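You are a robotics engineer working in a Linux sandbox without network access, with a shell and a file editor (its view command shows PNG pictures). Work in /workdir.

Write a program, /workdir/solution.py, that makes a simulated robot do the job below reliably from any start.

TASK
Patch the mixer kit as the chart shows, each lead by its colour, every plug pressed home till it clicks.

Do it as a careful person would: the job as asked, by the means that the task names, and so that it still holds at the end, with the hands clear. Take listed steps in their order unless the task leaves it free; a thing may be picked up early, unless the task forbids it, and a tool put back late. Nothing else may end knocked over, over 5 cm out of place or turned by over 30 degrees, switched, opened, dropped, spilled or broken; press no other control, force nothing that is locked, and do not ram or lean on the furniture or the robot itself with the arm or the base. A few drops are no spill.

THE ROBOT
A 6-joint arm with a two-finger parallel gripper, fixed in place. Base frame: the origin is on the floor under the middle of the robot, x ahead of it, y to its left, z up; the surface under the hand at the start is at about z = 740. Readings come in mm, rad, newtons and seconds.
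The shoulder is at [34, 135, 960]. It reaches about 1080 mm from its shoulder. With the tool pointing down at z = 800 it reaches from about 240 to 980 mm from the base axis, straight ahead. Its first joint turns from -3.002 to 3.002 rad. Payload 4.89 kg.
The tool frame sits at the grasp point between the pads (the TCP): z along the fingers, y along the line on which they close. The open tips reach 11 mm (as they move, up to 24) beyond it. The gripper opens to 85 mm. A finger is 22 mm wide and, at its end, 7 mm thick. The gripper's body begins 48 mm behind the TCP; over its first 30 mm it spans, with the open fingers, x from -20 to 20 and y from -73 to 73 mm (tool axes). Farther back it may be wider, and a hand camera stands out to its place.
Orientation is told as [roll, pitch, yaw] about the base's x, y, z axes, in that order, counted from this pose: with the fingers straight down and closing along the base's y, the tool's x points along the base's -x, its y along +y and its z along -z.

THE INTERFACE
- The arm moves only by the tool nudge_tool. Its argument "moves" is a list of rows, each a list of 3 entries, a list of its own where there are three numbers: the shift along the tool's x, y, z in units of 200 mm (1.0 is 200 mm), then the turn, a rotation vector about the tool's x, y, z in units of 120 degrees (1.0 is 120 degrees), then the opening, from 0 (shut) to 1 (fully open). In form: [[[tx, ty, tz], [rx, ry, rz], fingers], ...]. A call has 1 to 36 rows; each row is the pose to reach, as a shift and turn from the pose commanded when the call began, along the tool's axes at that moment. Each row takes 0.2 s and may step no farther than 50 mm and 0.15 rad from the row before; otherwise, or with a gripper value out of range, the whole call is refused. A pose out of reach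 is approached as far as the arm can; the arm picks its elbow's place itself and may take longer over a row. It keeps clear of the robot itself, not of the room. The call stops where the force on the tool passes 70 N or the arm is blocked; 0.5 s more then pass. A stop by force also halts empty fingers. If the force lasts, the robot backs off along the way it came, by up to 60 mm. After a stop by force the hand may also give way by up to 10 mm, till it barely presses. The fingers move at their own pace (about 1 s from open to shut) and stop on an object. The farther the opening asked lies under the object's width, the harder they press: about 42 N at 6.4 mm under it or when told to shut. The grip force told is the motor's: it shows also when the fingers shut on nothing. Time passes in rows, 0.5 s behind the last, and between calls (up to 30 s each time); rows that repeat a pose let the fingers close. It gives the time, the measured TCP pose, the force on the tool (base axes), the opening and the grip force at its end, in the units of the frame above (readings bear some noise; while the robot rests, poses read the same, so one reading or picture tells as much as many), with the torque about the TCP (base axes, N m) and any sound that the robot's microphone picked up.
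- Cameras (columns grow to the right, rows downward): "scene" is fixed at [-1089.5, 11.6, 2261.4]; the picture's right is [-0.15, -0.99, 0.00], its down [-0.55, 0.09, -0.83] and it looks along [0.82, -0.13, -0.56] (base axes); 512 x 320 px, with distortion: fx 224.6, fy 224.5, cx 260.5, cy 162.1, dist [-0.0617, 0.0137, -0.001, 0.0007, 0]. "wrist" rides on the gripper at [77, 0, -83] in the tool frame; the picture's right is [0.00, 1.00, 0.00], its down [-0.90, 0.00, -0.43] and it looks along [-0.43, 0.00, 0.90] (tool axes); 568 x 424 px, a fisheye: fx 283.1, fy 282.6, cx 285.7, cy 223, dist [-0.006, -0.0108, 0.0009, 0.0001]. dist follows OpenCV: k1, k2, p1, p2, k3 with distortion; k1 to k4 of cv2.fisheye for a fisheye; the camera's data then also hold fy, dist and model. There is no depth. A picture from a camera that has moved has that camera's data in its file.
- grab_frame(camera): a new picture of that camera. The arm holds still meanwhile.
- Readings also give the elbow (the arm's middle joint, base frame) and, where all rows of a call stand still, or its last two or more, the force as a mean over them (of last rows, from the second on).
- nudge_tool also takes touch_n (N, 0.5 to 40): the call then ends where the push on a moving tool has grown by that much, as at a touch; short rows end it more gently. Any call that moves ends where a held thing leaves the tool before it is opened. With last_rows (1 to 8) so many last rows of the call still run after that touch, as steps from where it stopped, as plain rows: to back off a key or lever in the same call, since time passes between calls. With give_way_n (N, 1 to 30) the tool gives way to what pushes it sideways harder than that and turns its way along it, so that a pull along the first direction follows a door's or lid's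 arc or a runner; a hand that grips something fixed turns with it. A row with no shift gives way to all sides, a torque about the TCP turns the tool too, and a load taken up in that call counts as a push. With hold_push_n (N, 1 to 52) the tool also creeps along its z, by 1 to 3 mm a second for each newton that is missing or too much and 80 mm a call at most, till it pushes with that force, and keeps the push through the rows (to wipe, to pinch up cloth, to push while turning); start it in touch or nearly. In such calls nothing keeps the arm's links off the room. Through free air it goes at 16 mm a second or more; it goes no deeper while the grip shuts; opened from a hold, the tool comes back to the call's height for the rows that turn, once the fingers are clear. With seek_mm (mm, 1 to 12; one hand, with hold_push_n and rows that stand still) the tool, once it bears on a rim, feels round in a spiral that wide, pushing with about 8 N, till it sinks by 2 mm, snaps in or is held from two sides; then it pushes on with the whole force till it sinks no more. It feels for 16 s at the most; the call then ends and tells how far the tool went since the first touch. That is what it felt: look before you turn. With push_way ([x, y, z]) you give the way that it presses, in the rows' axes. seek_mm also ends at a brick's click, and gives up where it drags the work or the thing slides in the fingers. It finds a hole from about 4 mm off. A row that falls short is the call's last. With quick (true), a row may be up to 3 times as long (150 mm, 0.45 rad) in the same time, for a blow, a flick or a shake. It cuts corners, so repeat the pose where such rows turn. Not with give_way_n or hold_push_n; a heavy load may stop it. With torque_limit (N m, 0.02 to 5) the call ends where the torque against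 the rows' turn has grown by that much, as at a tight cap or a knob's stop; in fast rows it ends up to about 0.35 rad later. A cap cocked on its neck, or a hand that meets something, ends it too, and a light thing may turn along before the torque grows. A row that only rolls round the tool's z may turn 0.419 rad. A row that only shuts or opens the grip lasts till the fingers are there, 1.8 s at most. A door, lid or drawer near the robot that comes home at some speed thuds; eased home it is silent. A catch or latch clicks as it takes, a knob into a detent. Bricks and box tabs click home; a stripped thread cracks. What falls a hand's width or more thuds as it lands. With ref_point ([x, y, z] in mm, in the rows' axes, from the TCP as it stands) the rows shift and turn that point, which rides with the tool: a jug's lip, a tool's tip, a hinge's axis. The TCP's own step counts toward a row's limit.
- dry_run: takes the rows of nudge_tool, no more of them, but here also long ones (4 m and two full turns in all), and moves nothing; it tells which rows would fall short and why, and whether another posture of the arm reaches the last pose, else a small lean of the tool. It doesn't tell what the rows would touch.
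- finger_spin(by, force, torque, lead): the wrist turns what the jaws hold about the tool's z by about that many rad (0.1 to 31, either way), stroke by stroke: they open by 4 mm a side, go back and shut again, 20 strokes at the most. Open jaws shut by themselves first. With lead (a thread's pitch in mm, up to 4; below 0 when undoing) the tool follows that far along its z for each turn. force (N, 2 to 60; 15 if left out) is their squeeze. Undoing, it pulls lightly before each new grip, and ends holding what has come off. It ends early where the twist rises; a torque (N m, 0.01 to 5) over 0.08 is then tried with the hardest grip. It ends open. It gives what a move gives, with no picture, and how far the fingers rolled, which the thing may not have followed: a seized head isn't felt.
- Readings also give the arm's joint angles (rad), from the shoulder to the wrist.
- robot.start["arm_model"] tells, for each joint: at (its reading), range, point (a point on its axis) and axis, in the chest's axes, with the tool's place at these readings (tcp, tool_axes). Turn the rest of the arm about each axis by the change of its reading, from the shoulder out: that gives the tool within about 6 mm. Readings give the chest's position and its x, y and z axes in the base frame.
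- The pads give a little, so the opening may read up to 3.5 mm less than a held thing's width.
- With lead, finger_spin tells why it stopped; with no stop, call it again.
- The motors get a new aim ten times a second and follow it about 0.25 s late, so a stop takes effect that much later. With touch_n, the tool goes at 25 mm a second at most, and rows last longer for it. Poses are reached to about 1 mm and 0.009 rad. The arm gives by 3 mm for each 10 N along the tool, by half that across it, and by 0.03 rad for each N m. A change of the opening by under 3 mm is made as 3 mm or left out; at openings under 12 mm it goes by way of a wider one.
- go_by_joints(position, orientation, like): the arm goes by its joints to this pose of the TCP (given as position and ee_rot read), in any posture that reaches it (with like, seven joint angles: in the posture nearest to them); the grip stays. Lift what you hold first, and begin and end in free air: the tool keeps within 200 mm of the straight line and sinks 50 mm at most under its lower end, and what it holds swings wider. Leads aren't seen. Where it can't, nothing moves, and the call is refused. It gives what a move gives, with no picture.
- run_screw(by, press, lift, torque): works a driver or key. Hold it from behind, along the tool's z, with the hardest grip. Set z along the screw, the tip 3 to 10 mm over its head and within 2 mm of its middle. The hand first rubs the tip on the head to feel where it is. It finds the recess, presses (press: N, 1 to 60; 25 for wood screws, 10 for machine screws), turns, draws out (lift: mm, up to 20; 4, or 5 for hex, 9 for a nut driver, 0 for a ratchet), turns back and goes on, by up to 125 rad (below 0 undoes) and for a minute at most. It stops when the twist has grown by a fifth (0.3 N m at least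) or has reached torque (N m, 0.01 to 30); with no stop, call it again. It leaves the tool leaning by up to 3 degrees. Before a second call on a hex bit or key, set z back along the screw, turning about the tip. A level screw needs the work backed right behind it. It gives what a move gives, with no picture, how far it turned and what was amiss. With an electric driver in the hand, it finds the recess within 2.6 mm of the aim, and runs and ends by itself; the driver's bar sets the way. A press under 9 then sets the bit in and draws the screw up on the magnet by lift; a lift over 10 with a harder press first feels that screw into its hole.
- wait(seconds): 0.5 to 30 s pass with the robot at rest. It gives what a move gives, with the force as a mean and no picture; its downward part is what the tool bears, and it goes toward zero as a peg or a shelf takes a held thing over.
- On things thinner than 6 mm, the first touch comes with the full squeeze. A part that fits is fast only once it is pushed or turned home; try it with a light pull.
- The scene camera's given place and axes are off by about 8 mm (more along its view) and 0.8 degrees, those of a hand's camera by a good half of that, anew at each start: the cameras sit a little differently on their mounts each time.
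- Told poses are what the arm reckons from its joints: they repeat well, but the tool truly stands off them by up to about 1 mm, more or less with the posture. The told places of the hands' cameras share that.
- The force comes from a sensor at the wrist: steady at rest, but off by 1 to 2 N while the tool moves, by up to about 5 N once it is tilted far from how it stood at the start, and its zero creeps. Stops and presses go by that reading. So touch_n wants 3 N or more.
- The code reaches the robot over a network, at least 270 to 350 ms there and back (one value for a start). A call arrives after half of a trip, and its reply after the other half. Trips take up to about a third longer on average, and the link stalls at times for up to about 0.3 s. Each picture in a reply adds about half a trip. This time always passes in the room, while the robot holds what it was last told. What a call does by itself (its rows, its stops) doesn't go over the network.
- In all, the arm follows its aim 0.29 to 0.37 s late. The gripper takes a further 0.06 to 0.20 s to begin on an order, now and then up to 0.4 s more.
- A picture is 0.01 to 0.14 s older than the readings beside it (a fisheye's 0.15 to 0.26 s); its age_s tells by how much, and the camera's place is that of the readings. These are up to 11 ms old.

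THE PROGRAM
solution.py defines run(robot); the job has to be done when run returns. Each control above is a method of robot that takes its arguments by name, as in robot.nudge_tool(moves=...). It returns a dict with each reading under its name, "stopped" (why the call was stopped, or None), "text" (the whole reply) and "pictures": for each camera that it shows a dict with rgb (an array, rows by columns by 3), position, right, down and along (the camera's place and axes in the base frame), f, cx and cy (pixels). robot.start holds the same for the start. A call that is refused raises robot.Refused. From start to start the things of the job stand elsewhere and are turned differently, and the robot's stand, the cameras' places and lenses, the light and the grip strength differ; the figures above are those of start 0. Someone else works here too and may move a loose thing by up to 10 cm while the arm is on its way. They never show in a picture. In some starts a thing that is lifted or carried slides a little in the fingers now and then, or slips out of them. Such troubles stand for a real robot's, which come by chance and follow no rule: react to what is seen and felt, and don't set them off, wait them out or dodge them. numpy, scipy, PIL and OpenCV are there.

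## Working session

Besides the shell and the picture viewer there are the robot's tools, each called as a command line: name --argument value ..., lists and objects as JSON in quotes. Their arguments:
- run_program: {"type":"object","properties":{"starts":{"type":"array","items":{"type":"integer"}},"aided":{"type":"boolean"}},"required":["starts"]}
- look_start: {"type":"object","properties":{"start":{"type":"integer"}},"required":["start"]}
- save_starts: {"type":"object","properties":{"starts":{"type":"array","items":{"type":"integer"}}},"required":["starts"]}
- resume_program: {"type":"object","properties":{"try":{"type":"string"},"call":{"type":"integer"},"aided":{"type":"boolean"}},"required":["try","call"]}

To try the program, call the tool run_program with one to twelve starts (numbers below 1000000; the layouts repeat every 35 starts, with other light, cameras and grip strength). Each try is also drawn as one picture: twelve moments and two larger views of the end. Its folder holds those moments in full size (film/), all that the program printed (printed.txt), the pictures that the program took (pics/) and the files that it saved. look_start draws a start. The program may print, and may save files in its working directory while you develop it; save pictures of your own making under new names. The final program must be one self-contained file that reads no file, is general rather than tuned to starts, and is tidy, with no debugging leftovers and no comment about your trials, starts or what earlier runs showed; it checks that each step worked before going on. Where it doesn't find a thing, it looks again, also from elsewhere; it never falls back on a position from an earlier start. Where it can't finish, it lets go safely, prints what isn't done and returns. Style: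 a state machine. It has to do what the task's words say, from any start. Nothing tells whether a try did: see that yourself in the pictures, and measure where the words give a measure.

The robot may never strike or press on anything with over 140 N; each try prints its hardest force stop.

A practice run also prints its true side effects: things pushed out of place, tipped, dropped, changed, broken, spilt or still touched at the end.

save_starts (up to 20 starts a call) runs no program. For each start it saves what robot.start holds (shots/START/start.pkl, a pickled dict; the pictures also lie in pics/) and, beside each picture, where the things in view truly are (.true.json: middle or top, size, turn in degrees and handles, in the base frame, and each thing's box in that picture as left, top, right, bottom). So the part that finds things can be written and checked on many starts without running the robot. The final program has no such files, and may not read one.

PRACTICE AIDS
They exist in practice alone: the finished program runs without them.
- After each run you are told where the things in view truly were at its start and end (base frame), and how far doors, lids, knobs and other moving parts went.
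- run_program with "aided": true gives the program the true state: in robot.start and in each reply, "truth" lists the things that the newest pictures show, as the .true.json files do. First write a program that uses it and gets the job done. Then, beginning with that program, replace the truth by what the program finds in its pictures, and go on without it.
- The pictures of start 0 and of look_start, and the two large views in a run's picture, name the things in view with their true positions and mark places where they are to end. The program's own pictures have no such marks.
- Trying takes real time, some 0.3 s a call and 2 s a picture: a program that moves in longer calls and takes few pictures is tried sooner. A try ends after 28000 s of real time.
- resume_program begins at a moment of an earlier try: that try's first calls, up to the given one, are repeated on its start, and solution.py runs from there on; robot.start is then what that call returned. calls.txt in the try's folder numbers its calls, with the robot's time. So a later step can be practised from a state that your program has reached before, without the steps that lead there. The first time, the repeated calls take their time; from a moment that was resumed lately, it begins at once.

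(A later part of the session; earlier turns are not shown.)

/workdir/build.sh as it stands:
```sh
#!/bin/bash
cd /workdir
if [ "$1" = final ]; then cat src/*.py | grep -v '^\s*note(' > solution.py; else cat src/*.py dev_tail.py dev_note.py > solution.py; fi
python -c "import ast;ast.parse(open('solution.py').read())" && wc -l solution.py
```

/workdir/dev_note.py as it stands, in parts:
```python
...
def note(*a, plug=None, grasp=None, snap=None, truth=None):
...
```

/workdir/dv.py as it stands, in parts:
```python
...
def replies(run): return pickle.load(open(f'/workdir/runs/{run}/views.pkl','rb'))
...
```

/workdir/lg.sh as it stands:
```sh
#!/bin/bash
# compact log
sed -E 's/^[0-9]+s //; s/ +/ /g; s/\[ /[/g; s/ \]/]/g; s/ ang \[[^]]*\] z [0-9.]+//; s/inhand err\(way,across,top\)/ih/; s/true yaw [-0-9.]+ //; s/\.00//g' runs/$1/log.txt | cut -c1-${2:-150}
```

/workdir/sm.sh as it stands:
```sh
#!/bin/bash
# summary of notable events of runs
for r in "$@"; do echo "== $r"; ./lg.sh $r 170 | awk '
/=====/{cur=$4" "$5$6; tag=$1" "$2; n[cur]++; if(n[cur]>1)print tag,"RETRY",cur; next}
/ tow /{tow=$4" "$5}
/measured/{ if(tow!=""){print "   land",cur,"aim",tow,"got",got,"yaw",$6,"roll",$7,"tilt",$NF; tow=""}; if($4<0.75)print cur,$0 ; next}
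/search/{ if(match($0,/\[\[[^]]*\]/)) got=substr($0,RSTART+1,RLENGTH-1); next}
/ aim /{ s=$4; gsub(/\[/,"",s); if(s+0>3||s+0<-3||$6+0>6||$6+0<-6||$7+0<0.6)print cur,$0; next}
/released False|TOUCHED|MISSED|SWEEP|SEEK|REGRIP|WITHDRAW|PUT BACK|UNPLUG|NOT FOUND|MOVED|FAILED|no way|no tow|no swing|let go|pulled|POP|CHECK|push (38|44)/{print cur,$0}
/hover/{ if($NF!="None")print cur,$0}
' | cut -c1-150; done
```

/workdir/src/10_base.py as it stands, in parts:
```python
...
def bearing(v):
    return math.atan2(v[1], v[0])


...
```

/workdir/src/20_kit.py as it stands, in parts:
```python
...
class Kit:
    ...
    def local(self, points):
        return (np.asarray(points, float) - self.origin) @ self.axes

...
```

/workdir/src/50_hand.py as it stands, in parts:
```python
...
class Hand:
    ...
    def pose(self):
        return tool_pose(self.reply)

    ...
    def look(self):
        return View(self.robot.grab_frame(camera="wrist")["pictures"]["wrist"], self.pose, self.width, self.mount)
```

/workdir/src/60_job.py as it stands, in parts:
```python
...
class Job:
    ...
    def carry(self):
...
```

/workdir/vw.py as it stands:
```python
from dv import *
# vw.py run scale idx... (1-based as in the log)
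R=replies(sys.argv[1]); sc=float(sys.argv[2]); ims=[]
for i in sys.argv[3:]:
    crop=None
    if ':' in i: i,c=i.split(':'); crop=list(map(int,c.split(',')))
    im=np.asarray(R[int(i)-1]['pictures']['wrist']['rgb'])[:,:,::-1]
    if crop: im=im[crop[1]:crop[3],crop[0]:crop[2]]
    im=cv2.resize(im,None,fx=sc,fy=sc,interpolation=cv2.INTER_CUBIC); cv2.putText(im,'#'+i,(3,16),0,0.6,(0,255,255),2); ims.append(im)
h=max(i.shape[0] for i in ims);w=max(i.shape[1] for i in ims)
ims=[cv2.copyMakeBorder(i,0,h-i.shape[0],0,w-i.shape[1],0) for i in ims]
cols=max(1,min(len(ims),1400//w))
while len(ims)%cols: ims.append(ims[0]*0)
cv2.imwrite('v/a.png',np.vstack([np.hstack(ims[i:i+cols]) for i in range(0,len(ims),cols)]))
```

```bash
cd /workdir && sed -i 's/^LANDINGS = .*/LANDINGS = ((-72, 305), (-90, 290), (-60, 320), (-108, 305), (-50, 330), (-120, 320), (-72, 250), (-100, 245))/' src/45_grasps.py && python t_plan.py | tail -4 && ./build.sh
```

```text
(255, -545) gre:-72/128 0s ..... | bla:-60/140 0s ..... | yel:-90/150 1s ..... | red:-72/168 0s ..... | blu:-72/128 1s .....
(155, -480) gre:-72/128 0s ..... | bla:-72/88 0s ..... | yel:-108/132 0s b.bbb | red:-90/150 0s b.bbt | blu:-50/150 0s .b...
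(103, -545) gre:-72/168 0s ..... | bla:-72/128 0s ..... | yel:-72/128 0s ..... | red:-72/168 0s ..... | blu:-72/128 0s .....
(200, -480) gre:-72/88 0s ..... | bla:-60/100 0s .b... | yel:-108/132 0s ..b.. | red:-90/150 0s ..... | blu:-120/148 0s ..-..
1926 solution.py
```

run_program --starts '[9,14,16,17,18,19]' --aided true

```text
start 9: the program ran to its end; ended at 835 s after 425 calls; force stops 0; side effects: none; picture: runs/031_start9/film.png
truly, at the start (base frame, mm): red lead middle [272.0, 710.0, 743.0]; red plug middle [342.0, 615.0, 747.0], turned -133.0 degrees; red plug middle [372.0, 647.0, 747.0], turned -133.0 degrees; yellow lead middle [422.0, 810.0, 743.0]; yellow plug middle [463.0, 698.0, 747.0], turned -149.0 degrees; yellow plug middle [501.0, 720.0, 747.0], turned -149.0 degrees; blue lead middle [240.0, 506.0, 743.0]; blue plug middle [300.0, 404.0, 747.0], turned -139.0 degrees; blue plug middle [333.0, 433.0, 747.0], turned -139.0 degrees; black lead middle [897.0, 151.0, 743.0]; black plug middle [814.0, 238.0, 746.0], turned 37.0 degrees; black plug middle [847.0, 254.0, 746.0], turned 37.0 degrees
truly, at the end (base frame, mm): red lead middle [520.0, 493.0, 807.0]; red plug middle [417.0, 496.0, 795.0], turned 44.0 degrees; red plug middle [581.0, 506.0, 807.0], turned -141.0 degrees; yellow lead middle [596.0, 437.0, 835.0]; yellow plug middle [473.0, 439.0, 796.0], turned 55.0 degrees; yellow plug middle [617.0, 469.0, 808.0], turned 73.0 degrees; blue lead middle [502.0, 501.0, 829.0]; blue plug middle [544.0, 543.0, 807.0], turned -50.0 degrees; blue plug middle [530.0, 383.0, 795.0], turned 135.0 degrees; black lead middle [603.0, 431.0, 829.0]; black plug middle [590.0, 322.0, 796.0], turned 136.0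 degrees; black plug middle [658.0, 429.0, 808.0], turned -45.0 degrees; green lead middle [726.0, 308.0, 833.0]; green plug middle [652.0, 261.0, 794.0], turned -45.0 degrees; green plug middle [699.0, 387.0, 807.0], turned -45.0 degrees; patch chart middle [838.0, 583.0, 873.0], turned -37.0 degrees
END 10

start 14: the program ran to its end; ended at 687 s after 353 calls; force stops 0; side effects: none; picture: runs/031_start14/film.png
truly, at the start (base frame, mm): red lead middle [212.0, 737.0, 745.0]; red plug middle [298.0, 671.0, 749.0], turned 39.0 degrees; red plug middle [319.0, 688.0, 747.0], turned 72.0 degrees; yellow lead middle [263.0, 819.0, 743.0]; yellow plug middle [359.0, 752.0, 747.0], turned -114.0 degrees; yellow plug middle [378.0, 788.0, 747.0], turned -115.0 degrees; blue lead middle [96.0, 681.0, 743.0]; blue plug middle [184.0, 602.0, 747.0], turned -121.0 degrees; blue plug middle [207.0, 640.0, 747.0], turned -121.0 degrees; black lead middle [823.0, 231.0, 743.0]; black plug middle [717.0, 285.0, 746.0], turned 52.0 degrees; black plug middle [744.0, 320.0, 746.0], turned 52.0 degrees; green lead middle [705.0, 92.0, 743.0]; green plug middle [658.0, 203.0, 746.0], turned 12.0 degrees; green plug middle [701.0, 213.0, 746.0], turned 12.0 degrees
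truly, at the end (base frame, mm): red lead middle [440.0, 562.0, 810.0]; red plug middle [346.0, 566.0, 796.0], turned -133.0 degrees; red plug middle [509.0, 577.0, 807.0], turned 135.0 degrees; yellow lead middle [511.0, 487.0, 838.0]; yellow plug middle [403.0, 510.0, 795.0], turned 45.0 degrees; yellow plug middle [546.0, 540.0, 807.0], turned 89.0 degrees; blue lead middle [498.0, 509.0, 858.0]; blue plug middle [459.0, 453.0, 795.0], turned 135.0 degrees; blue plug middle [473.0, 614.0, 807.0], turned 53.0 degrees; black lead middle [554.0, 503.0, 826.0]; black plug middle [520.0, 393.0, 796.0], turned 135.0 degrees; black plug middle [587.0, 499.0, 808.0], turned -45.0 degrees; green lead middle [618.0, 370.0, 886.0]; green plug middle [580.0, 332.0, 794.0], turned 135.0 degrees; green plug middle [628.0, 458.0, 806.0], turned -45.0 degrees; patch chart middle [686.0, 682.0, 873.0], turned -41.0 degrees
END 10

start 16: the program ran to its end; ended at 755 s after 365 calls; force stops 0; side effects: none; picture: runs/031_start16/film.png
truly, at the start (base frame, mm): red lead middle [282.0, 745.0, 743.0]; red plug middle [344.0, 645.0, 747.0], turned -138.0 degrees; red plug middle [377.0, 674.0, 747.0], turned -138.0 degrees; yellow lead middle [475.0, 852.0, 743.0]; yellow plug middle [524.0, 743.0, 747.0], turned -145.0 degrees; yellow plug middle [560.0, 768.0, 747.0], turned -145.0 degrees; blue lead middle [179.0, 595.0, 743.0]; blue plug middle [262.0, 511.0, 747.0], turned -125.0 degrees; blue plug middle [287.0, 547.0, 747.0], turned -125.0 degrees; black lead middle [907.0, 134.0, 743.0]; black plug middle [845.0, 233.0, 746.0], turned 23.0 degrees; black plug middle [881.0, 251.0, 746.0], turned 23.0 degrees; green lead middle [874.0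, 76.0, 744.0]; green plug middle [775.0, 143.0, 746.0], turned 48.0 degrees; green plug middle [793.0, 163.0, 746.0], turned 51.0 degrees
truly, at the end (base frame, mm): red lead middle [522.0, 494.0, 806.0]; red plug middle [416.0, 496.0, 795.0], turned 45.0 degrees; red plug middle [581.0, 506.0, 807.0], turned -136.0 degrees; yellow lead middle [595.0, 435.0, 833.0]; yellow plug middle [473.0, 439.0, 795.0], turned 52.0 degrees; yellow plug middle [616.0, 469.0, 809.0], turned 51.0 degrees; blue lead middle [571.0, 474.0, 833.0]; blue plug middle [544.0, 542.0, 808.0], turned 177.0 degrees; blue plug middle [530.0, 383.0, 795.0], turned 133.0 degrees; black lead middle [611.0, 439.0, 828.0]; black plug middle [589.0, 323.0, 796.0], turned 135.0 degrees; black plug middle [657.0, 429.0, 808.0], turned -45.0 degrees; green lead middle [654.0, 306.0, 812.0]; green plug middle [651.0, 261.0, 794.0], turned 135.0 degrees; green plug middle [699.0, 387.0, 806.0], turned -45.0 degrees; patch chart middle [845.0, 582.0, 873.0], turned -46.0 degrees
END 10

start 17: the program ran to its end; ended at 679 s after 346 calls; force stops 0; side effects: none; picture: runs/031_start17/film.png
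truly, at the start (base frame, mm): red lead middle [269.0, 658.0, 743.0]; red plug middle [329.0, 556.0, 747.0], turned -139.0 degrees; red plug middle [362.0, 585.0, 747.0], turned -139.0 degrees; yellow lead middle [330.0, 783.0, 743.0]; blue lead middle [164.0, 418.0, 743.0]; blue plug middle [253.0, 339.0, 747.0], turned -121.0 degrees; blue plug middle [275.0, 376.0, 747.0], turned -121.0 degrees; green lead middle [788.0, 41.0, 743.0]; green plug middle [675.0, 83.0, 746.0], turned 59.0 degrees; green plug middle [697.0, 121.0, 746.0], turned 59.0 degrees
truly, at the end (base frame, mm): red lead middle [487.0, 456.0, 806.0]; red plug middle [382.0, 460.0, 795.0], turned 46.0 degrees; red plug middle [546.0, 471.0, 807.0], turned -133.0 degrees; yellow lead middle [536.0, 410.0, 808.0]; yellow plug middle [438.0, 404.0, 795.0], turned 48.0 degrees; yellow plug middle [582.0, 434.0, 807.0], turned -132.0 degrees; blue lead middle [555.0, 423.0, 833.0]; blue plug middle [508.0, 508.0, 807.0], turned -52.0 degrees; blue plug middle [495.0, 347.0, 795.0], turned 131.0 degrees; black lead middle [622.0, 341.0, 838.0]; black plug middle [555.0, 286.0, 796.0], turned 134.0 degrees; black plug middle [623.0, 393.0, 808.0], turned 136.0 degrees; green lead middle [692.0, 279.0, 828.0]; green plug middle [664.0, 352.0, 807.0], turned 135.0 degrees; green plug middle [616.0, 226.0, 794.0], turned 135.0 degrees; patch chart middle [706.0, 649.0, 873.0], turned -51.0 degrees
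END 10

start 18: the program ran to its end; ended at 803 s after 425 calls; force stops 0; side effects: none; picture: runs/031_start18/film.png
truly, at the start (base frame, mm): red lead middle [222.0, 902.0, 743.0]; red plug middle [255.0, 790.0, 747.0], turned -152.0 degrees; red plug middle [295.0, 807.0, 747.0], turned -152.0 degrees; yellow lead middle [255.0, 937.0, 745.0]; yellow plug middle [349.0, 852.0, 747.0], turned -124.0 degrees; yellow plug middle [368.0, 916.0, 747.0], turned -119.0 degrees; blue lead middle [158.0, 769.0, 743.0]; blue plug middle [225.0, 671.0, 747.0], turned -135.0 degrees; blue plug middle [256.0, 702.0, 747.0], turned -135.0 degrees; black lead middle [878.0, 320.0, 743.0]; black plug middle [777.0, 383.0, 746.0], turned 47.0 degrees; black plug middle [807.0, 415.0, 746.0], turned 47.0 degrees; green lead middle [780.0, 224.0, 743.0]; green plug middle [679.0, 289.0, 746.0], turned 47.0 degrees; green plug middle [709.0, 321.0, 746.0], turned 47.0 degrees
truly, at the end (base frame, mm): red lead middle [445.0, 621.0, 831.0]; red plug middle [346.0, 637.0, 796.0], turned 47.0 degrees; red plug middle [510.0, 647.0, 807.0], turned -149.0 degrees; yellow lead middle [500.0, 648.0, 820.0]; yellow plug middle [402.0, 581.0, 795.0], turned -142.0 degrees; yellow plug middle [546.0, 611.0, 807.0], turned 95.0 degrees; blue lead middle [510.0, 619.0, 831.0]; blue plug middle [472.0, 685.0, 807.0], turned -85.0 degrees; blue plug middle [459.0, 524.0, 795.0], turned 135.0 degrees; black lead middle [538.0, 573.0, 829.0]; black plug middle [519.0, 463.0, 796.0], turned 136.0 degrees; black plug middle [587.0, 570.0, 808.0], turned -44.0 degrees; green lead middle [591.0, 448.0, 819.0]; green plug middle [581.0, 403.0, 794.0], turned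 135.0 degrees; green plug middle [628.0, 529.0, 806.0], turned -45.0 degrees; patch chart middle [679.0, 792.0, 873.0], turned -45.0 degrees
END 10

start 19: the program ran to its end; ended at 816 s after 414 calls; force stops 0; side effects: none; picture: runs/031_start19/film.png
truly, at the start (base frame, mm): red lead middle [294.0, 763.0, 743.0]; red plug middle [334.0, 652.0, 747.0], turned -150.0 degrees; red plug middle [372.0, 674.0, 747.0], turned -150.0 degrees; yellow lead middle [462.0, 864.0, 743.0]; blue lead middle [200.0, 628.0, 743.0]; blue plug middle [266.0, 529.0, 747.0], turned -136.0 degrees; blue plug middle [297.0, 560.0, 747.0], turned -136.0 degrees; black plug middle [836.0, 229.0, 746.0], turned 70.0 degrees; green plug middle [714.0, 157.0, 746.0], turned 60.0 degrees; green plug middle [736.0, 195.0, 746.0], turned 60.0 degrees
truly, at the end (base frame, mm): red lead middle [524.0, 498.0, 808.0]; red plug middle [417.0, 496.0, 796.0], turned 51.0 degrees; red plug middle [581.0, 506.0, 807.0], turned -137.0 degrees; yellow lead middle [593.0, 433.0, 835.0]; yellow plug middle [473.0, 439.0, 795.0], turned 55.0 degrees; yellow plug middle [617.0, 469.0, 807.0], turned 50.0 degrees; blue lead middle [564.0, 472.0, 843.0]; blue plug middle [544.0, 542.0, 807.0], turned -127.0 degrees; blue plug middle [530.0, 383.0, 795.0], turned 133.0 degrees; black lead middle [606.0, 432.0, 829.0]; black plug middle [590.0, 322.0, 796.0], turned 136.0 degrees; black plug middle [658.0, 429.0, 808.0], turned -44.0 degrees; green lead middle [637.0, 321.0, 823.0]; green plug middle [651.0, 261.0, 794.0], turned 135.0 degrees; green plug middle [699.0, 388.0, 806.0], turned 135.0 degrees; patch chart middle [789.0, 590.0, 873.0], turned -35.0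 degrees
END 10
```

```bash
cd /workdir; ./sm.sh 031_start{9,14,16,17,18,19} | sed -E 's/stopped in row.*/stopped/' | grep -v "  land\|RETRY"; ./lg.sh 031_start16 170 | awk '/===== yellow IN 3/{p=1} /===== red CAMERA/{p=0} p' | grep -v rolls
```

```text
== 031_start9
green ROUTER #13 c37 MOVED 0.70 [3.6 -2.6 0.]
green ROUTER #17 c49 MOVED 0.66 [3.6 -2.1 0.3]
green ROUTER #17 c54 let go 3.20 None
black ENCODER #34 c129 TOUCHED [-0.2 -0.4 0.6] [3.5 0.1 -0.2]
yellow CAMERAB #46 c193 let go 14.40 stopped
yellow IN3 #56 c241 hover -180 0 [0.6 1.4 1.5] stopped
red IN2 #74 c319 aim [-1. 0.1] 7.16 0.71 | ih [0.6 0.4 -1.6] tilt 7
blue IN1 #86 c380 aim [3.9 0.] -21.49 0.65 | ih [-6.5 -0.3 -3.5] tilt 9
blue IN1 #86 c381 WITHDRAW 14.40 [-2.2 -1.7 1.2]
blue IN1 #86 c381 PUT BACK True
blue IN1 #86 c385 let go 14.40 stopped
== 031_start14
red CAMERAA #50 c218 let go 14.10 stopped
red CAMERAA #54 c233 TOUCHED [-0.2 -0.3 4.9] [2.9 0.7 -1.4]
== 031_start16
green ROUTER #13 c38 TOUCHED [0.1 0.2 4.9] [0.3 0.1 2.6]
black ENCODER #25 c96 TOUCHED [-1. 0.1 1.4] [0.5 -0.1 1.6]
yellow CAMERAB #42 c172 let go 14.30 stopped
blue IN1 #79 c341 aim [-1. -0.1] -2.18 0.52 | ih [-7.8 0.6 -1.7] tilt 6
blue IN1 #79 c350 REGRIP 13.90 [-1.6 1. -0.8]
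== 031_start17
black ENCODER #25 c99 let go 20 stopped
black PROGRAM #37 c160 released False [2.6 1.2 -0.2] None 116.76
== 031_start18
yellow CAMERAB #38 c162 let go 14.10 stopped
yellow CAMERAB #42 c181 let go 2.90 None
yellow IN3 #53 c232 let go 14.40 None
red CAMERAA #63 c281 let go 14.40 stopped
blue IN1 #89 c396 aim [-0.1 0.1] 1.09 0.55 | ih [1.1 0.5 -0.7] tilt 1
blue IN1 #89 c398 SWEEP 1
== 031_start19
green NETWORK #20 c74 let go 12.70 stopped
green NETWORK #24 c89 TOUCHED [0.3 0.2 0.8] [1.5 1.2 2.8]
black ENCODER #30 c123 let go 19.90 stopped
yellow CAMERAB #51 c218 let go 14.40 stopped
blue IN1 #89 c394 aim [-6.2 0.1] -0.74 0.48 | ih [-3.6 -0.6 -2.5] tilt 11
blue IN1 #89 c397 SEEK 3.86 [-5. -0.2 -3.9] None
#48 c207 ===== yellow IN 3
#49 c210 search [169.9 -276.8] [[157. -155.] [185. -1.]] [2.51]
#51 c216 measured 0.91 2 -97.47 -0.02 | err [0.1 0.4 0.2] tilt 74
#51 c216 litter 0 1.48
#51 c216 grasp 60 30 False False
#52 c221 gripped 14.30 40.80 | err [0.1 0.7 0.1] tilt 74
#52 c223 hover -180 14.30 [-1.2 0.6 -0.5] None
#54 c227 aim [-0.4 0.] 0.34 0.76 | ih [-0.1 0.7 -0.] tilt 1
#54 c227 mouth False [0. 0. 0.]
#54 c229 enter 0.13 [-1.1 -0.9 -0.4]
#54 c230 SEEK 8.95 [0.4 -0.1 -8.9] stopped in row 3: it sank and bears again, or is held from two sides; the commanded pose is now the measured one
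#54 c232 released True [-0.3 1. -1.7] None 234.98
```

```bash
cd /workdir && awk '$1>=227 && $1<=233' runs/031_start16/replies.txt | cut -c1-230; python vw.py 031_start16 2 53:150,60,430,290 54:150,60,430,290 55 && ls runs/031_start16/film
```

```text
228 nudge_tool 2 [1.2 0.7 7.6] {'touch_n': 5} | [605.8, 480.9, 836.0] [-0.3, 1.2, -0.8] 14.3 None None []
229 nudge_tool 7 [ 4.7 -0.4  8.9] {'touch_n': 6} | [605.3, 480.3, 832.8] [-1.4, 0.1, -0.4] 14.3 None stopped in row 5: the force on the tool changed by as much as was asked; the commanded pose now lies on the row's line, as far al
230 nudge_tool 3 [0. 0. 0.] {'hold_push_n': 7, 'seek_mm': 4} | [604.7, 480.1, 823.6] [-0.3, 1.8, -0.3] 14.3 snap stopped in row 3: it sank and bears again, or is held from two sides; the commanded pose is now the measured one []
231 nudge_tool 1 [0. 0. 0.] {} | [604.7, 480.0, 823.6] [-0.8, 0.9, -0.7] 27.9 None None []
232 nudge_tool 32 [ -56.7    1.8 -142.8] {'touch_n': 5} | [586.0, 498.0, 975.0] [-0.3, 1.0, -1.7] 27.9 None None []
00_0s.png
01_26s.png
02_52s.png
03_95s.png
04_132s.png
05_172s.png
06_221s.png
07_278s.png
08_345s.png
09_485s.png
10_614s.png
11_755s.png
```

View /workdir/v/a.png

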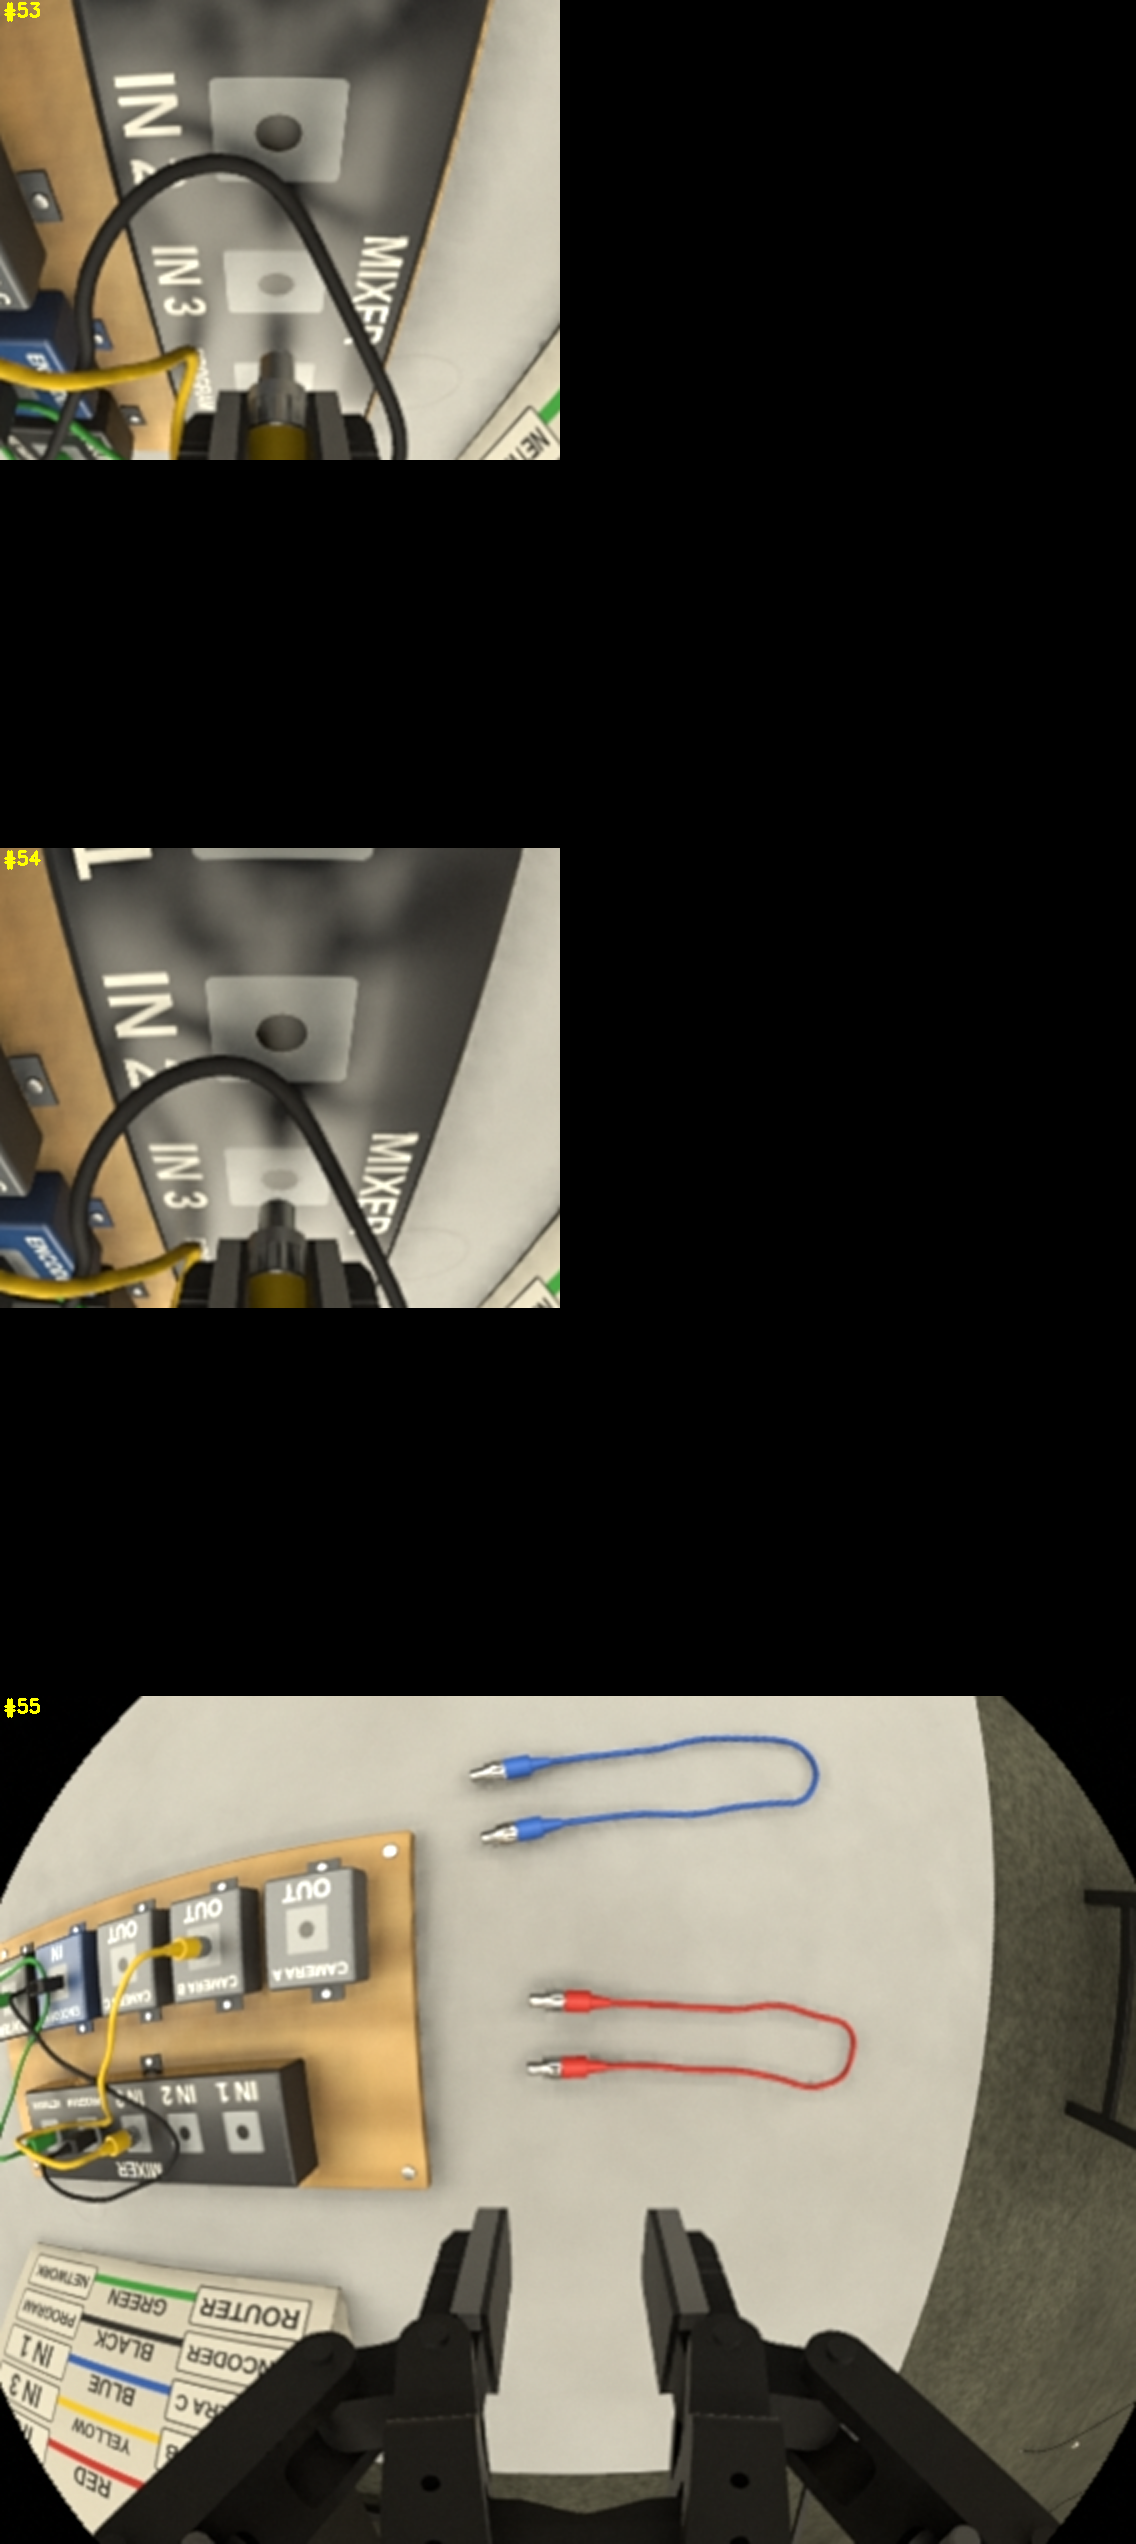

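```bash
cd /workdir && for s in 9 16 19; do ./lg.sh 031_start$s 170 | awk '/===== blue IN 1/{p=1} /stands/{p=0} p' | grep -v "rolls\|litter" | sed -E 's/stopped in row.*/stopped/' | head -24; done
```

```text
#80 c360 ===== blue IN 1
#81 c363 search [249.9 -276.8] [[247. -154.]] [2.80]
#83 c369 measured 0.93 2 -77.94 -0.01 | err [-0.5 0.2 0.4] tilt 83
#83 c369 grasp 55 30 False False
#84 c374 gripped 14.40 35.60 | err [-0.5 -0.1 0.4] tilt 83
#84 c376 hover -180 14.40 [-2.6 -1. 1.6] None
#86 c380 aim [3.9 0.] -21.49 0.65 | ih [-6.5 -0.3 -3.5] tilt 9
#86 c381 WITHDRAW 14.40 [-2.2 -1.7 1.2]
#86 c381 PUT BACK True
#86 c385 let go 14.40 stopped
#86 c387 laid
#86 c387 ===== blue IN 1
#87 c390 search [230.4 -213.1] [[220. -197.]] [2.19]
#89 c396 measured 0.98 2 -116.96 0.01 | err [-0.5 -0.1 1.7] tilt 82
#89 c396 grasp 60 30 False False
#90 c401 gripped 14.40 35.50 | err [-0.4 -0.3 1.7] tilt 82
#90 c403 hover -120 14.40 [-0.3 -2.6 0.] None
#92 c407 aim [-0.2 0.] -0.34 0.73 | ih [0.5 0.3 -1.8] tilt 1
#92 c407 mouth True [-0.1 0.1 0.]
#92 c409 enter 4.29 [1.5 -2.2 1.4]
#92 c410 push 14 9.36 [0.1 -0.] [2.3 -6. 12.1] snap
#92 c414 released True [-0.3 -2.7 -0.5] None 234.90
#73 c321 ===== blue IN 1
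#74 c324 search [249.9 -276.8] [[234. -157.]] [2.43]
#76 c330 measured 0.90 2 -81.62 -0.01 | err [-0.3 -0.1 -0.] tilt 83
#76 c330 grasp 55 30 False False
#77 c335 gripped 14.30 40.80 | err [-0.2 0.3 -0.] tilt 83
#77 c337 hover -180 14.30 [-1.2 1.5 -0.7] None
#79 c341 aim [-1. -0.1] -2.18 0.52 | ih [-7.8 0.6 -1.7] tilt 6
#79 c341 mouth True [-0.1 -0.6 -0.2]
#79 c343 enter 7.02 [-1.6 0.1 0.2]
#79 c344 push 14 12.80 [-1. -0.2] [-2.9 -3.6 13.5] None
#79 c345 push 20 14.42 [-0.9 0.] [-3.2 -3.3 20.1] None
#79 c350 REGRIP 13.90 [-1.6 1. -0.8]
#79 c351 push 14 7.75 [-0.1 0.3] [-0.3 -4.2 14.] snap
#79 c354 released True [-1.2 1.5 -0.5] None 234.88
#83 c374 ===== blue IN 1
#84 c377 search [249.9 -276.8] [[229. -166.]] [2.45]
#86 c383 measured 0.95 2 -85.29 0 | err [1.1 -0.1 -0.3] tilt 81
#86 c383 grasp 60 30 False False
#87 c388 gripped 14.40 31.90 | err [0.8 -0. -0.4] tilt 81
#87 c390 hover -180 14.40 [-0.1 -0.2 0.6] None
#89 c394 aim [-6.2 0.1] -0.74 0.48 | ih [-3.6 -0.6 -2.5] tilt 11
#89 c394 mouth True [0.1 0.4 0.2]
#89 c396 enter 0.71 [-0.1 1.4 0.2]
#89 c397 SEEK 3.86 [-5. -0.2 -3.9] None
#89 c398 push 14 4.46 [-1.8 -0.1] [-5.7 -0.6 13.2] None
#89 c399 push 20 8.17 [-1.6 -0.] [-3.5 -2.4 16.4] snap
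#89 c403 released True [0.6 0.2 -0.3] None 234.04
```

```bash
cd /workdir && cat > t_v3.py <<'EOF'
from dv import *
ims=[]
for a in sys.argv[1:]:
    run,i=a.split(':'); r=replies(run)[int(i)-1]
    im=cv2.resize(r['pictures']['wrist']['rgb'][40:380,90:480,::-1],None,fx=1.15,fy=1.15); cv2.putText(im,a,(3,14),0,.5,(0,255,255)); ims.append(im)
while len(ims)%3: ims.append(ims[0]*0)
cv2.imwrite('v/a.png',np.vstack([np.hstack(ims[i:i+3]) for i in range(0,len(ims),3)]))
EOF
python t_v3.py 031_start9:81 031_start16:74 031_start19:84 031_start9:85 031_start16:78 031_start19:88
```

```text
(no output)
```

View /workdir/v/a.png

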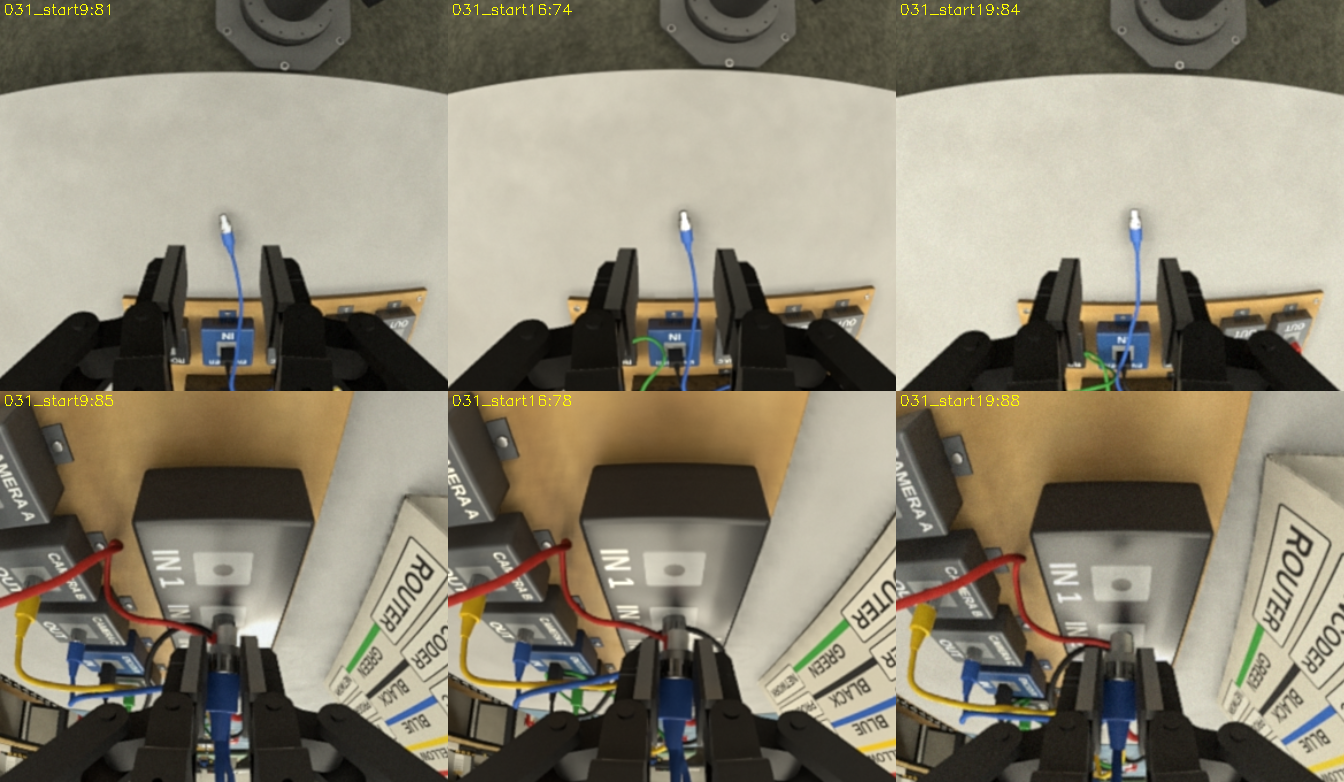

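```bash
cd /workdir && cat > dev_tail.py <<'EOF'


RESUME = ("031_start16", 335)
SNAP = False
KEEP = ("next_plug", "carry", "aim", "lay_down", "pick_up", "measure")
def _h_carry(j):
    h = j.hand
    f0 = h.follow
    def fol(poses, *a, **k):
        for i in range(0, len(poses), 3):
            f0(poses[i:i + 3], *a, **k)
            h.look(); h.robot.grab_frame(camera="scene")
            way, _, top = (h.pose[1] @ j.grasp.axes).T
            note(i, j.kit.local(h.pose[0] + h.pose[1] @ j.grasp.face).round(), (way @ j.kit.axes).round(1), round(math.degrees(bearing(top @ j.kit.axes))), h.force @ j.kit.axes, grasp=j.grasp)
        return True
    h.follow = fol
    j.carry()
    return None
HOOKS = {"carry": _h_carry}
EOF
./build.sh
```

```text
1939 solution.py
```

resume_program --try "031_start16" --call 335 --aided true

```text
start 16: the program ran to its end; ended at 732 s after 37 calls; force stops 0; side effects: wj blue lead a is still touched; picture: runs/032_start16/film.png
truly, at the start (base frame, mm): red lead middle [282.0, 745.0, 743.0]; red plug middle [344.0, 645.0, 747.0], turned -138.0 degrees; red plug middle [377.0, 674.0, 747.0], turned -138.0 degrees; yellow lead middle [475.0, 852.0, 743.0]; yellow plug middle [524.0, 743.0, 747.0], turned -145.0 degrees; yellow plug middle [560.0, 768.0, 747.0], turned -145.0 degrees; blue lead middle [179.0, 595.0, 743.0]; blue plug middle [262.0, 511.0, 747.0], turned -125.0 degrees; blue plug middle [287.0, 547.0, 747.0], turned -125.0 degrees; black lead middle [907.0, 134.0, 743.0]; black plug middle [845.0, 233.0, 746.0], turned 23.0 degrees; black plug middle [881.0, 251.0, 746.0], turned 23.0 degrees; green lead middle [874.0, 76.0, 744.0]; green plug middle [775.0, 143.0, 746.0], turned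 48.0 degrees; green plug middle [793.0, 163.0, 746.0], turned 51.0 degrees
truly, at the end (base frame, mm): red lead middle [522.0, 494.0, 806.0]; red plug middle [416.0, 496.0, 795.0], turned 45.0 degrees; red plug middle [581.0, 506.0, 807.0], turned -136.0 degrees; yellow lead middle [595.0, 435.0, 833.0]; yellow plug middle [473.0, 439.0, 795.0], turned 52.0 degrees; yellow plug middle [616.0, 469.0, 809.0], turned 51.0 degrees; blue lead middle [561.0, 469.0, 842.0]; blue plug middle [546.0, 542.0, 853.0], turned 178.0 degrees; blue plug middle [530.0, 383.0, 795.0], turned 133.0 degrees; black lead middle [611.0, 439.0, 828.0]; black plug middle [589.0, 323.0, 796.0], turned 135.0 degrees; black plug middle [657.0, 429.0, 808.0], turned -45.0 degrees; green lead middle [654.0, 306.0, 812.0]; green plug middle [651.0, 261.0, 794.0], turned 135.0 degrees; green plug middle [699.0, 387.0, 806.0], turned -45.0 degrees; patch chart middle [845.0, 582.0, 873.0], turned -46.0 degrees
END 9
```

```bash
cd /workdir && ./lg.sh 032_start16 170; python t_v3.py 032_start16:{2,3,4,5,6,7,8,9,10}
```

```text
#1 c339 0 [227. -155. 86.] [0.2 -0.9 -0.3] -81 [-1.1 -1.4 0.1] | ih [-8.2 0. -2.1] tilt 76
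#2 c342 3 [217. -134. 157.] [0.1 -0.8 -0.6] -82 [-0.8 -0.6 -0.8] | ih [-7.7 0.4 -2.2] tilt 57
#3 c345 6 [200. -103. 208.] [0.1 -0.5 -0.8] -81 [-0.5 0.6 -0.4] | ih [-8.1 0.2 -2.2] tilt 37
#4 c348 9 [181. -68. 256.] [0. -0.2 -1.] -81 [-1. 0.7 -1.] | ih [-8.8 0.1 -2.9] tilt 18
#5 c351 12 [167. -33. 288.] [-0. -0. -1.] -88 [-0.9 0.9 -0.8] | ih [-8.2 0.2 -2.7] tilt 9
#6 c354 15 [165. 1. 281.] [-0.1 -0.1 -1.] -109 [-1.3 0.8 -0.8] | ih [-7.2 0.4 -1.8] tilt 14
#7 c357 18 [163. 35. 276.] [-0.1 -0.1 -1.] -131 [-1.5 0.8 -0.5] | ih [-7.8 -0.7 -2.] tilt 16
#8 c360 21 [162. 70. 270.] [-0.1 -0.1 -1.] -152 [-1.7 0.6 -0.7] | ih [-8.1 0.3 -1.7] tilt 14
#9 c363 24 [160. 103. 268.] [-0. -0. -1.] -173 [-1.6 -0.2 -1.] | ih [-7.6 0.4 -1.9] tilt 8
#10 c366 27 [108. 120. 219.] [-0. -0. -1.] -180 [-1.7 -0.4 -0.5] | ih [-8.1 0.4 -1.5] tilt 6
#11 c369 30 [56. 123. 130.] [0. 0. -1.] -180 [-1.6 0.1 -0.7] | ih [-7.5 0.1 -1.9] tilt 6
#12 c372 33 [56. 124. 90.] [0. 0. -1.] -180 [-1.7 -0.3 -0.6] | ih [-7.9 -0.2 -2.2] tilt 6
#12 c372 hover -180 14.30 [-1.4 1. -0.6] None
```

View /workdir/v/a.png

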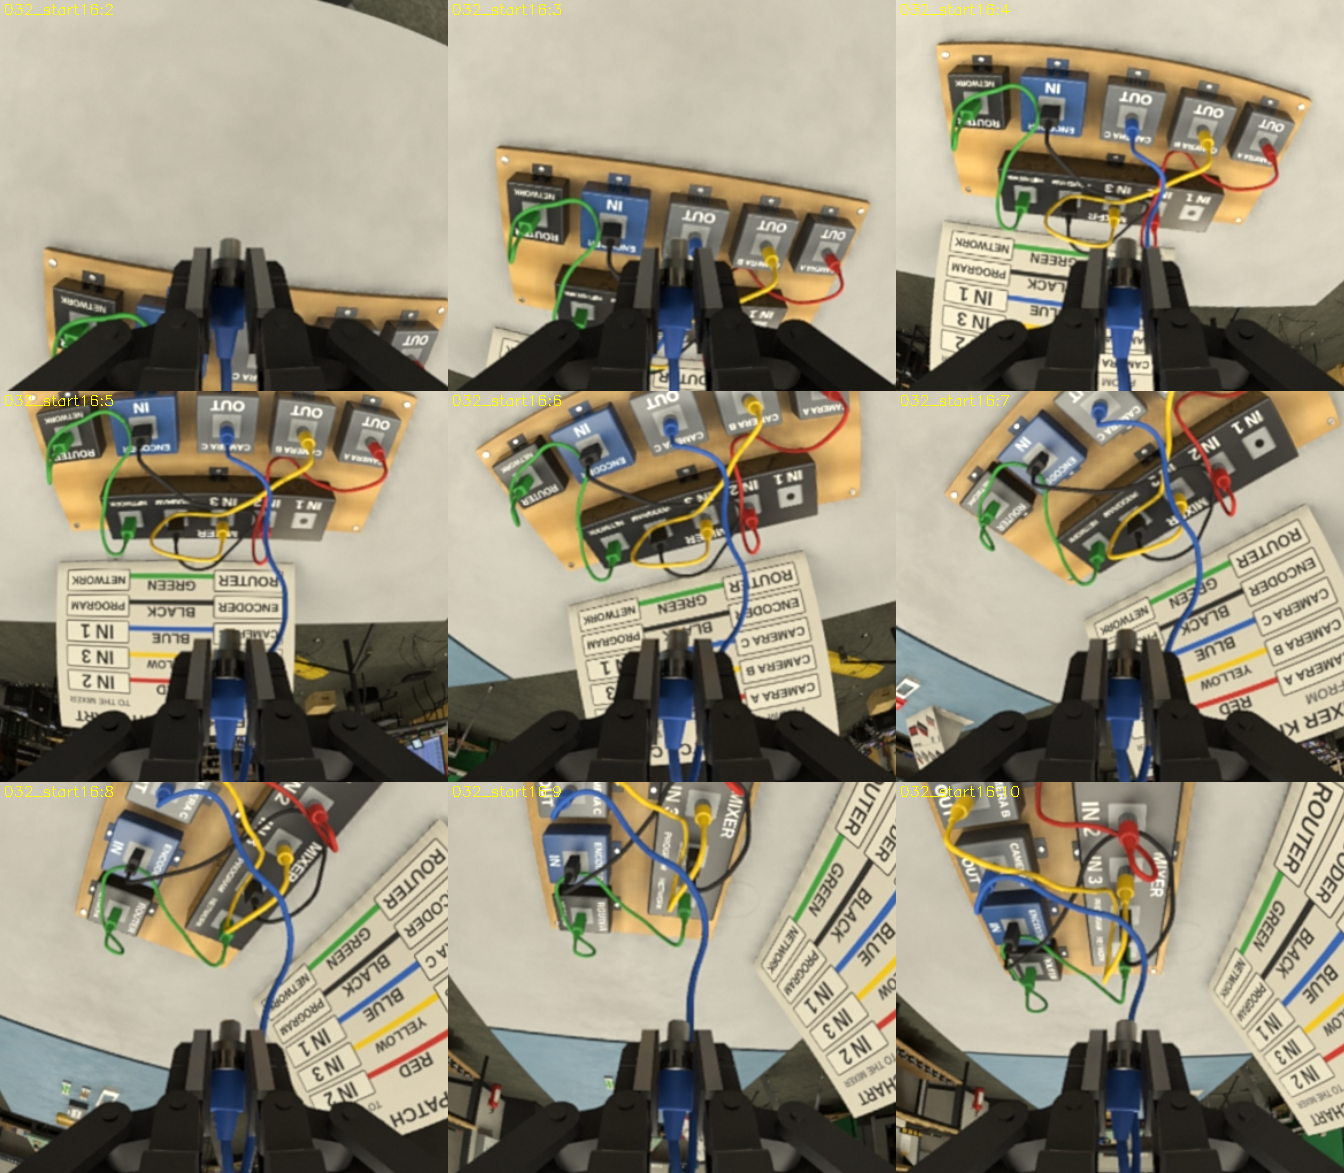

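```bash
cd /workdir && cat > dev_tail.py <<'EOF'


RESUME = None
SNAP = False
KEEP = ("next_plug", "carry", "aim", "lay_down", "pick_up", "measure")
HOOKS = {}
EOF
cat t_slip.py; grep -n "def likeness" -A22 src/*.py | cut -d- -f3- ; python t_slip.py '028_*' '031_*' | tail -30
```

```text
from dv import *
from dv import _U
import os
def cases(pats=('02[7-9]_start*','0[3-9][0-9]_start*')):
    out=[]
    for run in sorted(sum([glob.glob('/workdir/runs/'+p) for p in pats],[])):
        run=os.path.basename(run)
        fs=sorted(glob.glob(f'/workdir/runs/{run}/st*_aim.pkl'),key=lambda f:int(os.path.basename(f)[2:].split('_')[0]))
        if not fs or not os.path.exists(f'/workdir/runs/{run}/views.pkl'): continue
        Rs=replies(run)
        for f in fs:
            n=int(os.path.basename(f)[2:].split('_')[0])
            i=next((i for i,r in enumerate(Rs) if r['call']>n),None)
            if i is None or Rs[i]['call']>n+3 or not Rs[i+1].get('truth'): continue
            j=_U(open(f,'rb')).load()[1]; r=Rs[i+1]; v=view_of(r); g=j.grasp
            p,R=v.pose; way=R@g.axes[:,0]; c=p+R@g.face+way*(g.plug.shape['nose']-40)/2
            T=[t for t in r['truth'] if t['name']==g.plug.colour+' plug']
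            if not T: continue
            t=min(T,key=lambda t:np.linalg.norm(np.array(t['centre'])-c))
            out.append(dict(run=run,i=i,views=[view_of(Rs[i]),v],view=v,grasp=g,truth=t,err=(np.array(t['centre'])-c)@R@g.axes,side=j.side,socket=j.socket,kit=j.kit,way=way))
    return out
if __name__=='__main__':
    if len(sys.argv)>1: C=pickle.load(open('v/slip.pkl','rb'))
    else: C=cases(); pickle.dump(C,open('v/slip.pkl','wb'))
    print(len(C)); E=[]
    for k,c in enumerate(C):
        slip,m=find_slip(c['views'],c['grasp']); R=c['view'].pose[1]; w=R@c['grasp'].after(slip).axes[:,0]
        est=math.degrees(math.acos(-w[2])); E.append(est-c['truth']['tilt'])
        if abs(est-c['truth']['tilt'])>2.5:
            print(k,c['run'],c['i'],c['socket'],c['grasp'].plug.colour,'slip',slip[:2].round(1),round(math.degrees(slip[2]),1),round(m,2),'est',round(est),'true',c['truth']['tilt'],c['err'].round(1))
    print('rms',np.sqrt(np.mean(np.square(E))))
src/30_chart.py:12:def likeness(view, colour):
    """Per pixel, from 0 to 1, how much the picture has a lead's colour."""
    hue, saturation, value = cv2.split(cv2.cvtColor(view.balanced(), cv2.COLOR_RGB2HSV))
    if colour == "black":
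        return ramp(value, 0.72, 0.38) * ramp(saturation * value, 0.2, 0.1)
    middle, spread, least = HUES[colour]
    off = np.abs((hue - middle + 180) % 360 - 180)
    return ramp(off, spread + 3, spread - 3) * ramp(saturation, least - 0.17, least + 0.17) * ramp(value, 0.06, 0.14)


# ---------------------------------------------------------------- the chart

# The card leans back; places on it are (across, up the slope) from the middle of its lower edge.
CHART_SIZE, CHART_LEAN, CHART_FOOT = (420.0, 300.0), math.radians(30), 5.0
CHART_ROWS = 203.0 - 44.5 * np.arange(5)
BAR_HALF_LENGTH = 71.0
GLYPHS = {
    "A": ("..#..", ".#.#.", ".#.#.", ".#.#.", "#####", "#...#", "#...#"),
    "B": ("####.", "#...#", "#...#", "####.", "#...#", "#...#", "####."),
    "C": (".###.", "#...#", "#....", "#....", "#....", "#...#", ".###."),
    "1": ("..#..", "###..", "..#..", "..#..", "..#..", "..#..", "#####"),
    "2": (".###.", "#...#", "....#", "..##.", ".#...", "#....", "#####"),
    "3": (".###.", "#...#", "....#", "..##.", "....#", "#...#", ".###."),
48
26 027_start15 101 IN 1 blue slip [0.  0.4] 2.9 0.68 est 3 true 0 [-0.5 -0.7  0.3]
46 027_start8 77 CAMERA C blue slip [0.7 0.4] 6.5 0.8 est 3 true 10 [ 0.3 -0.5 -0.2]
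rms 1.447318510645996
```

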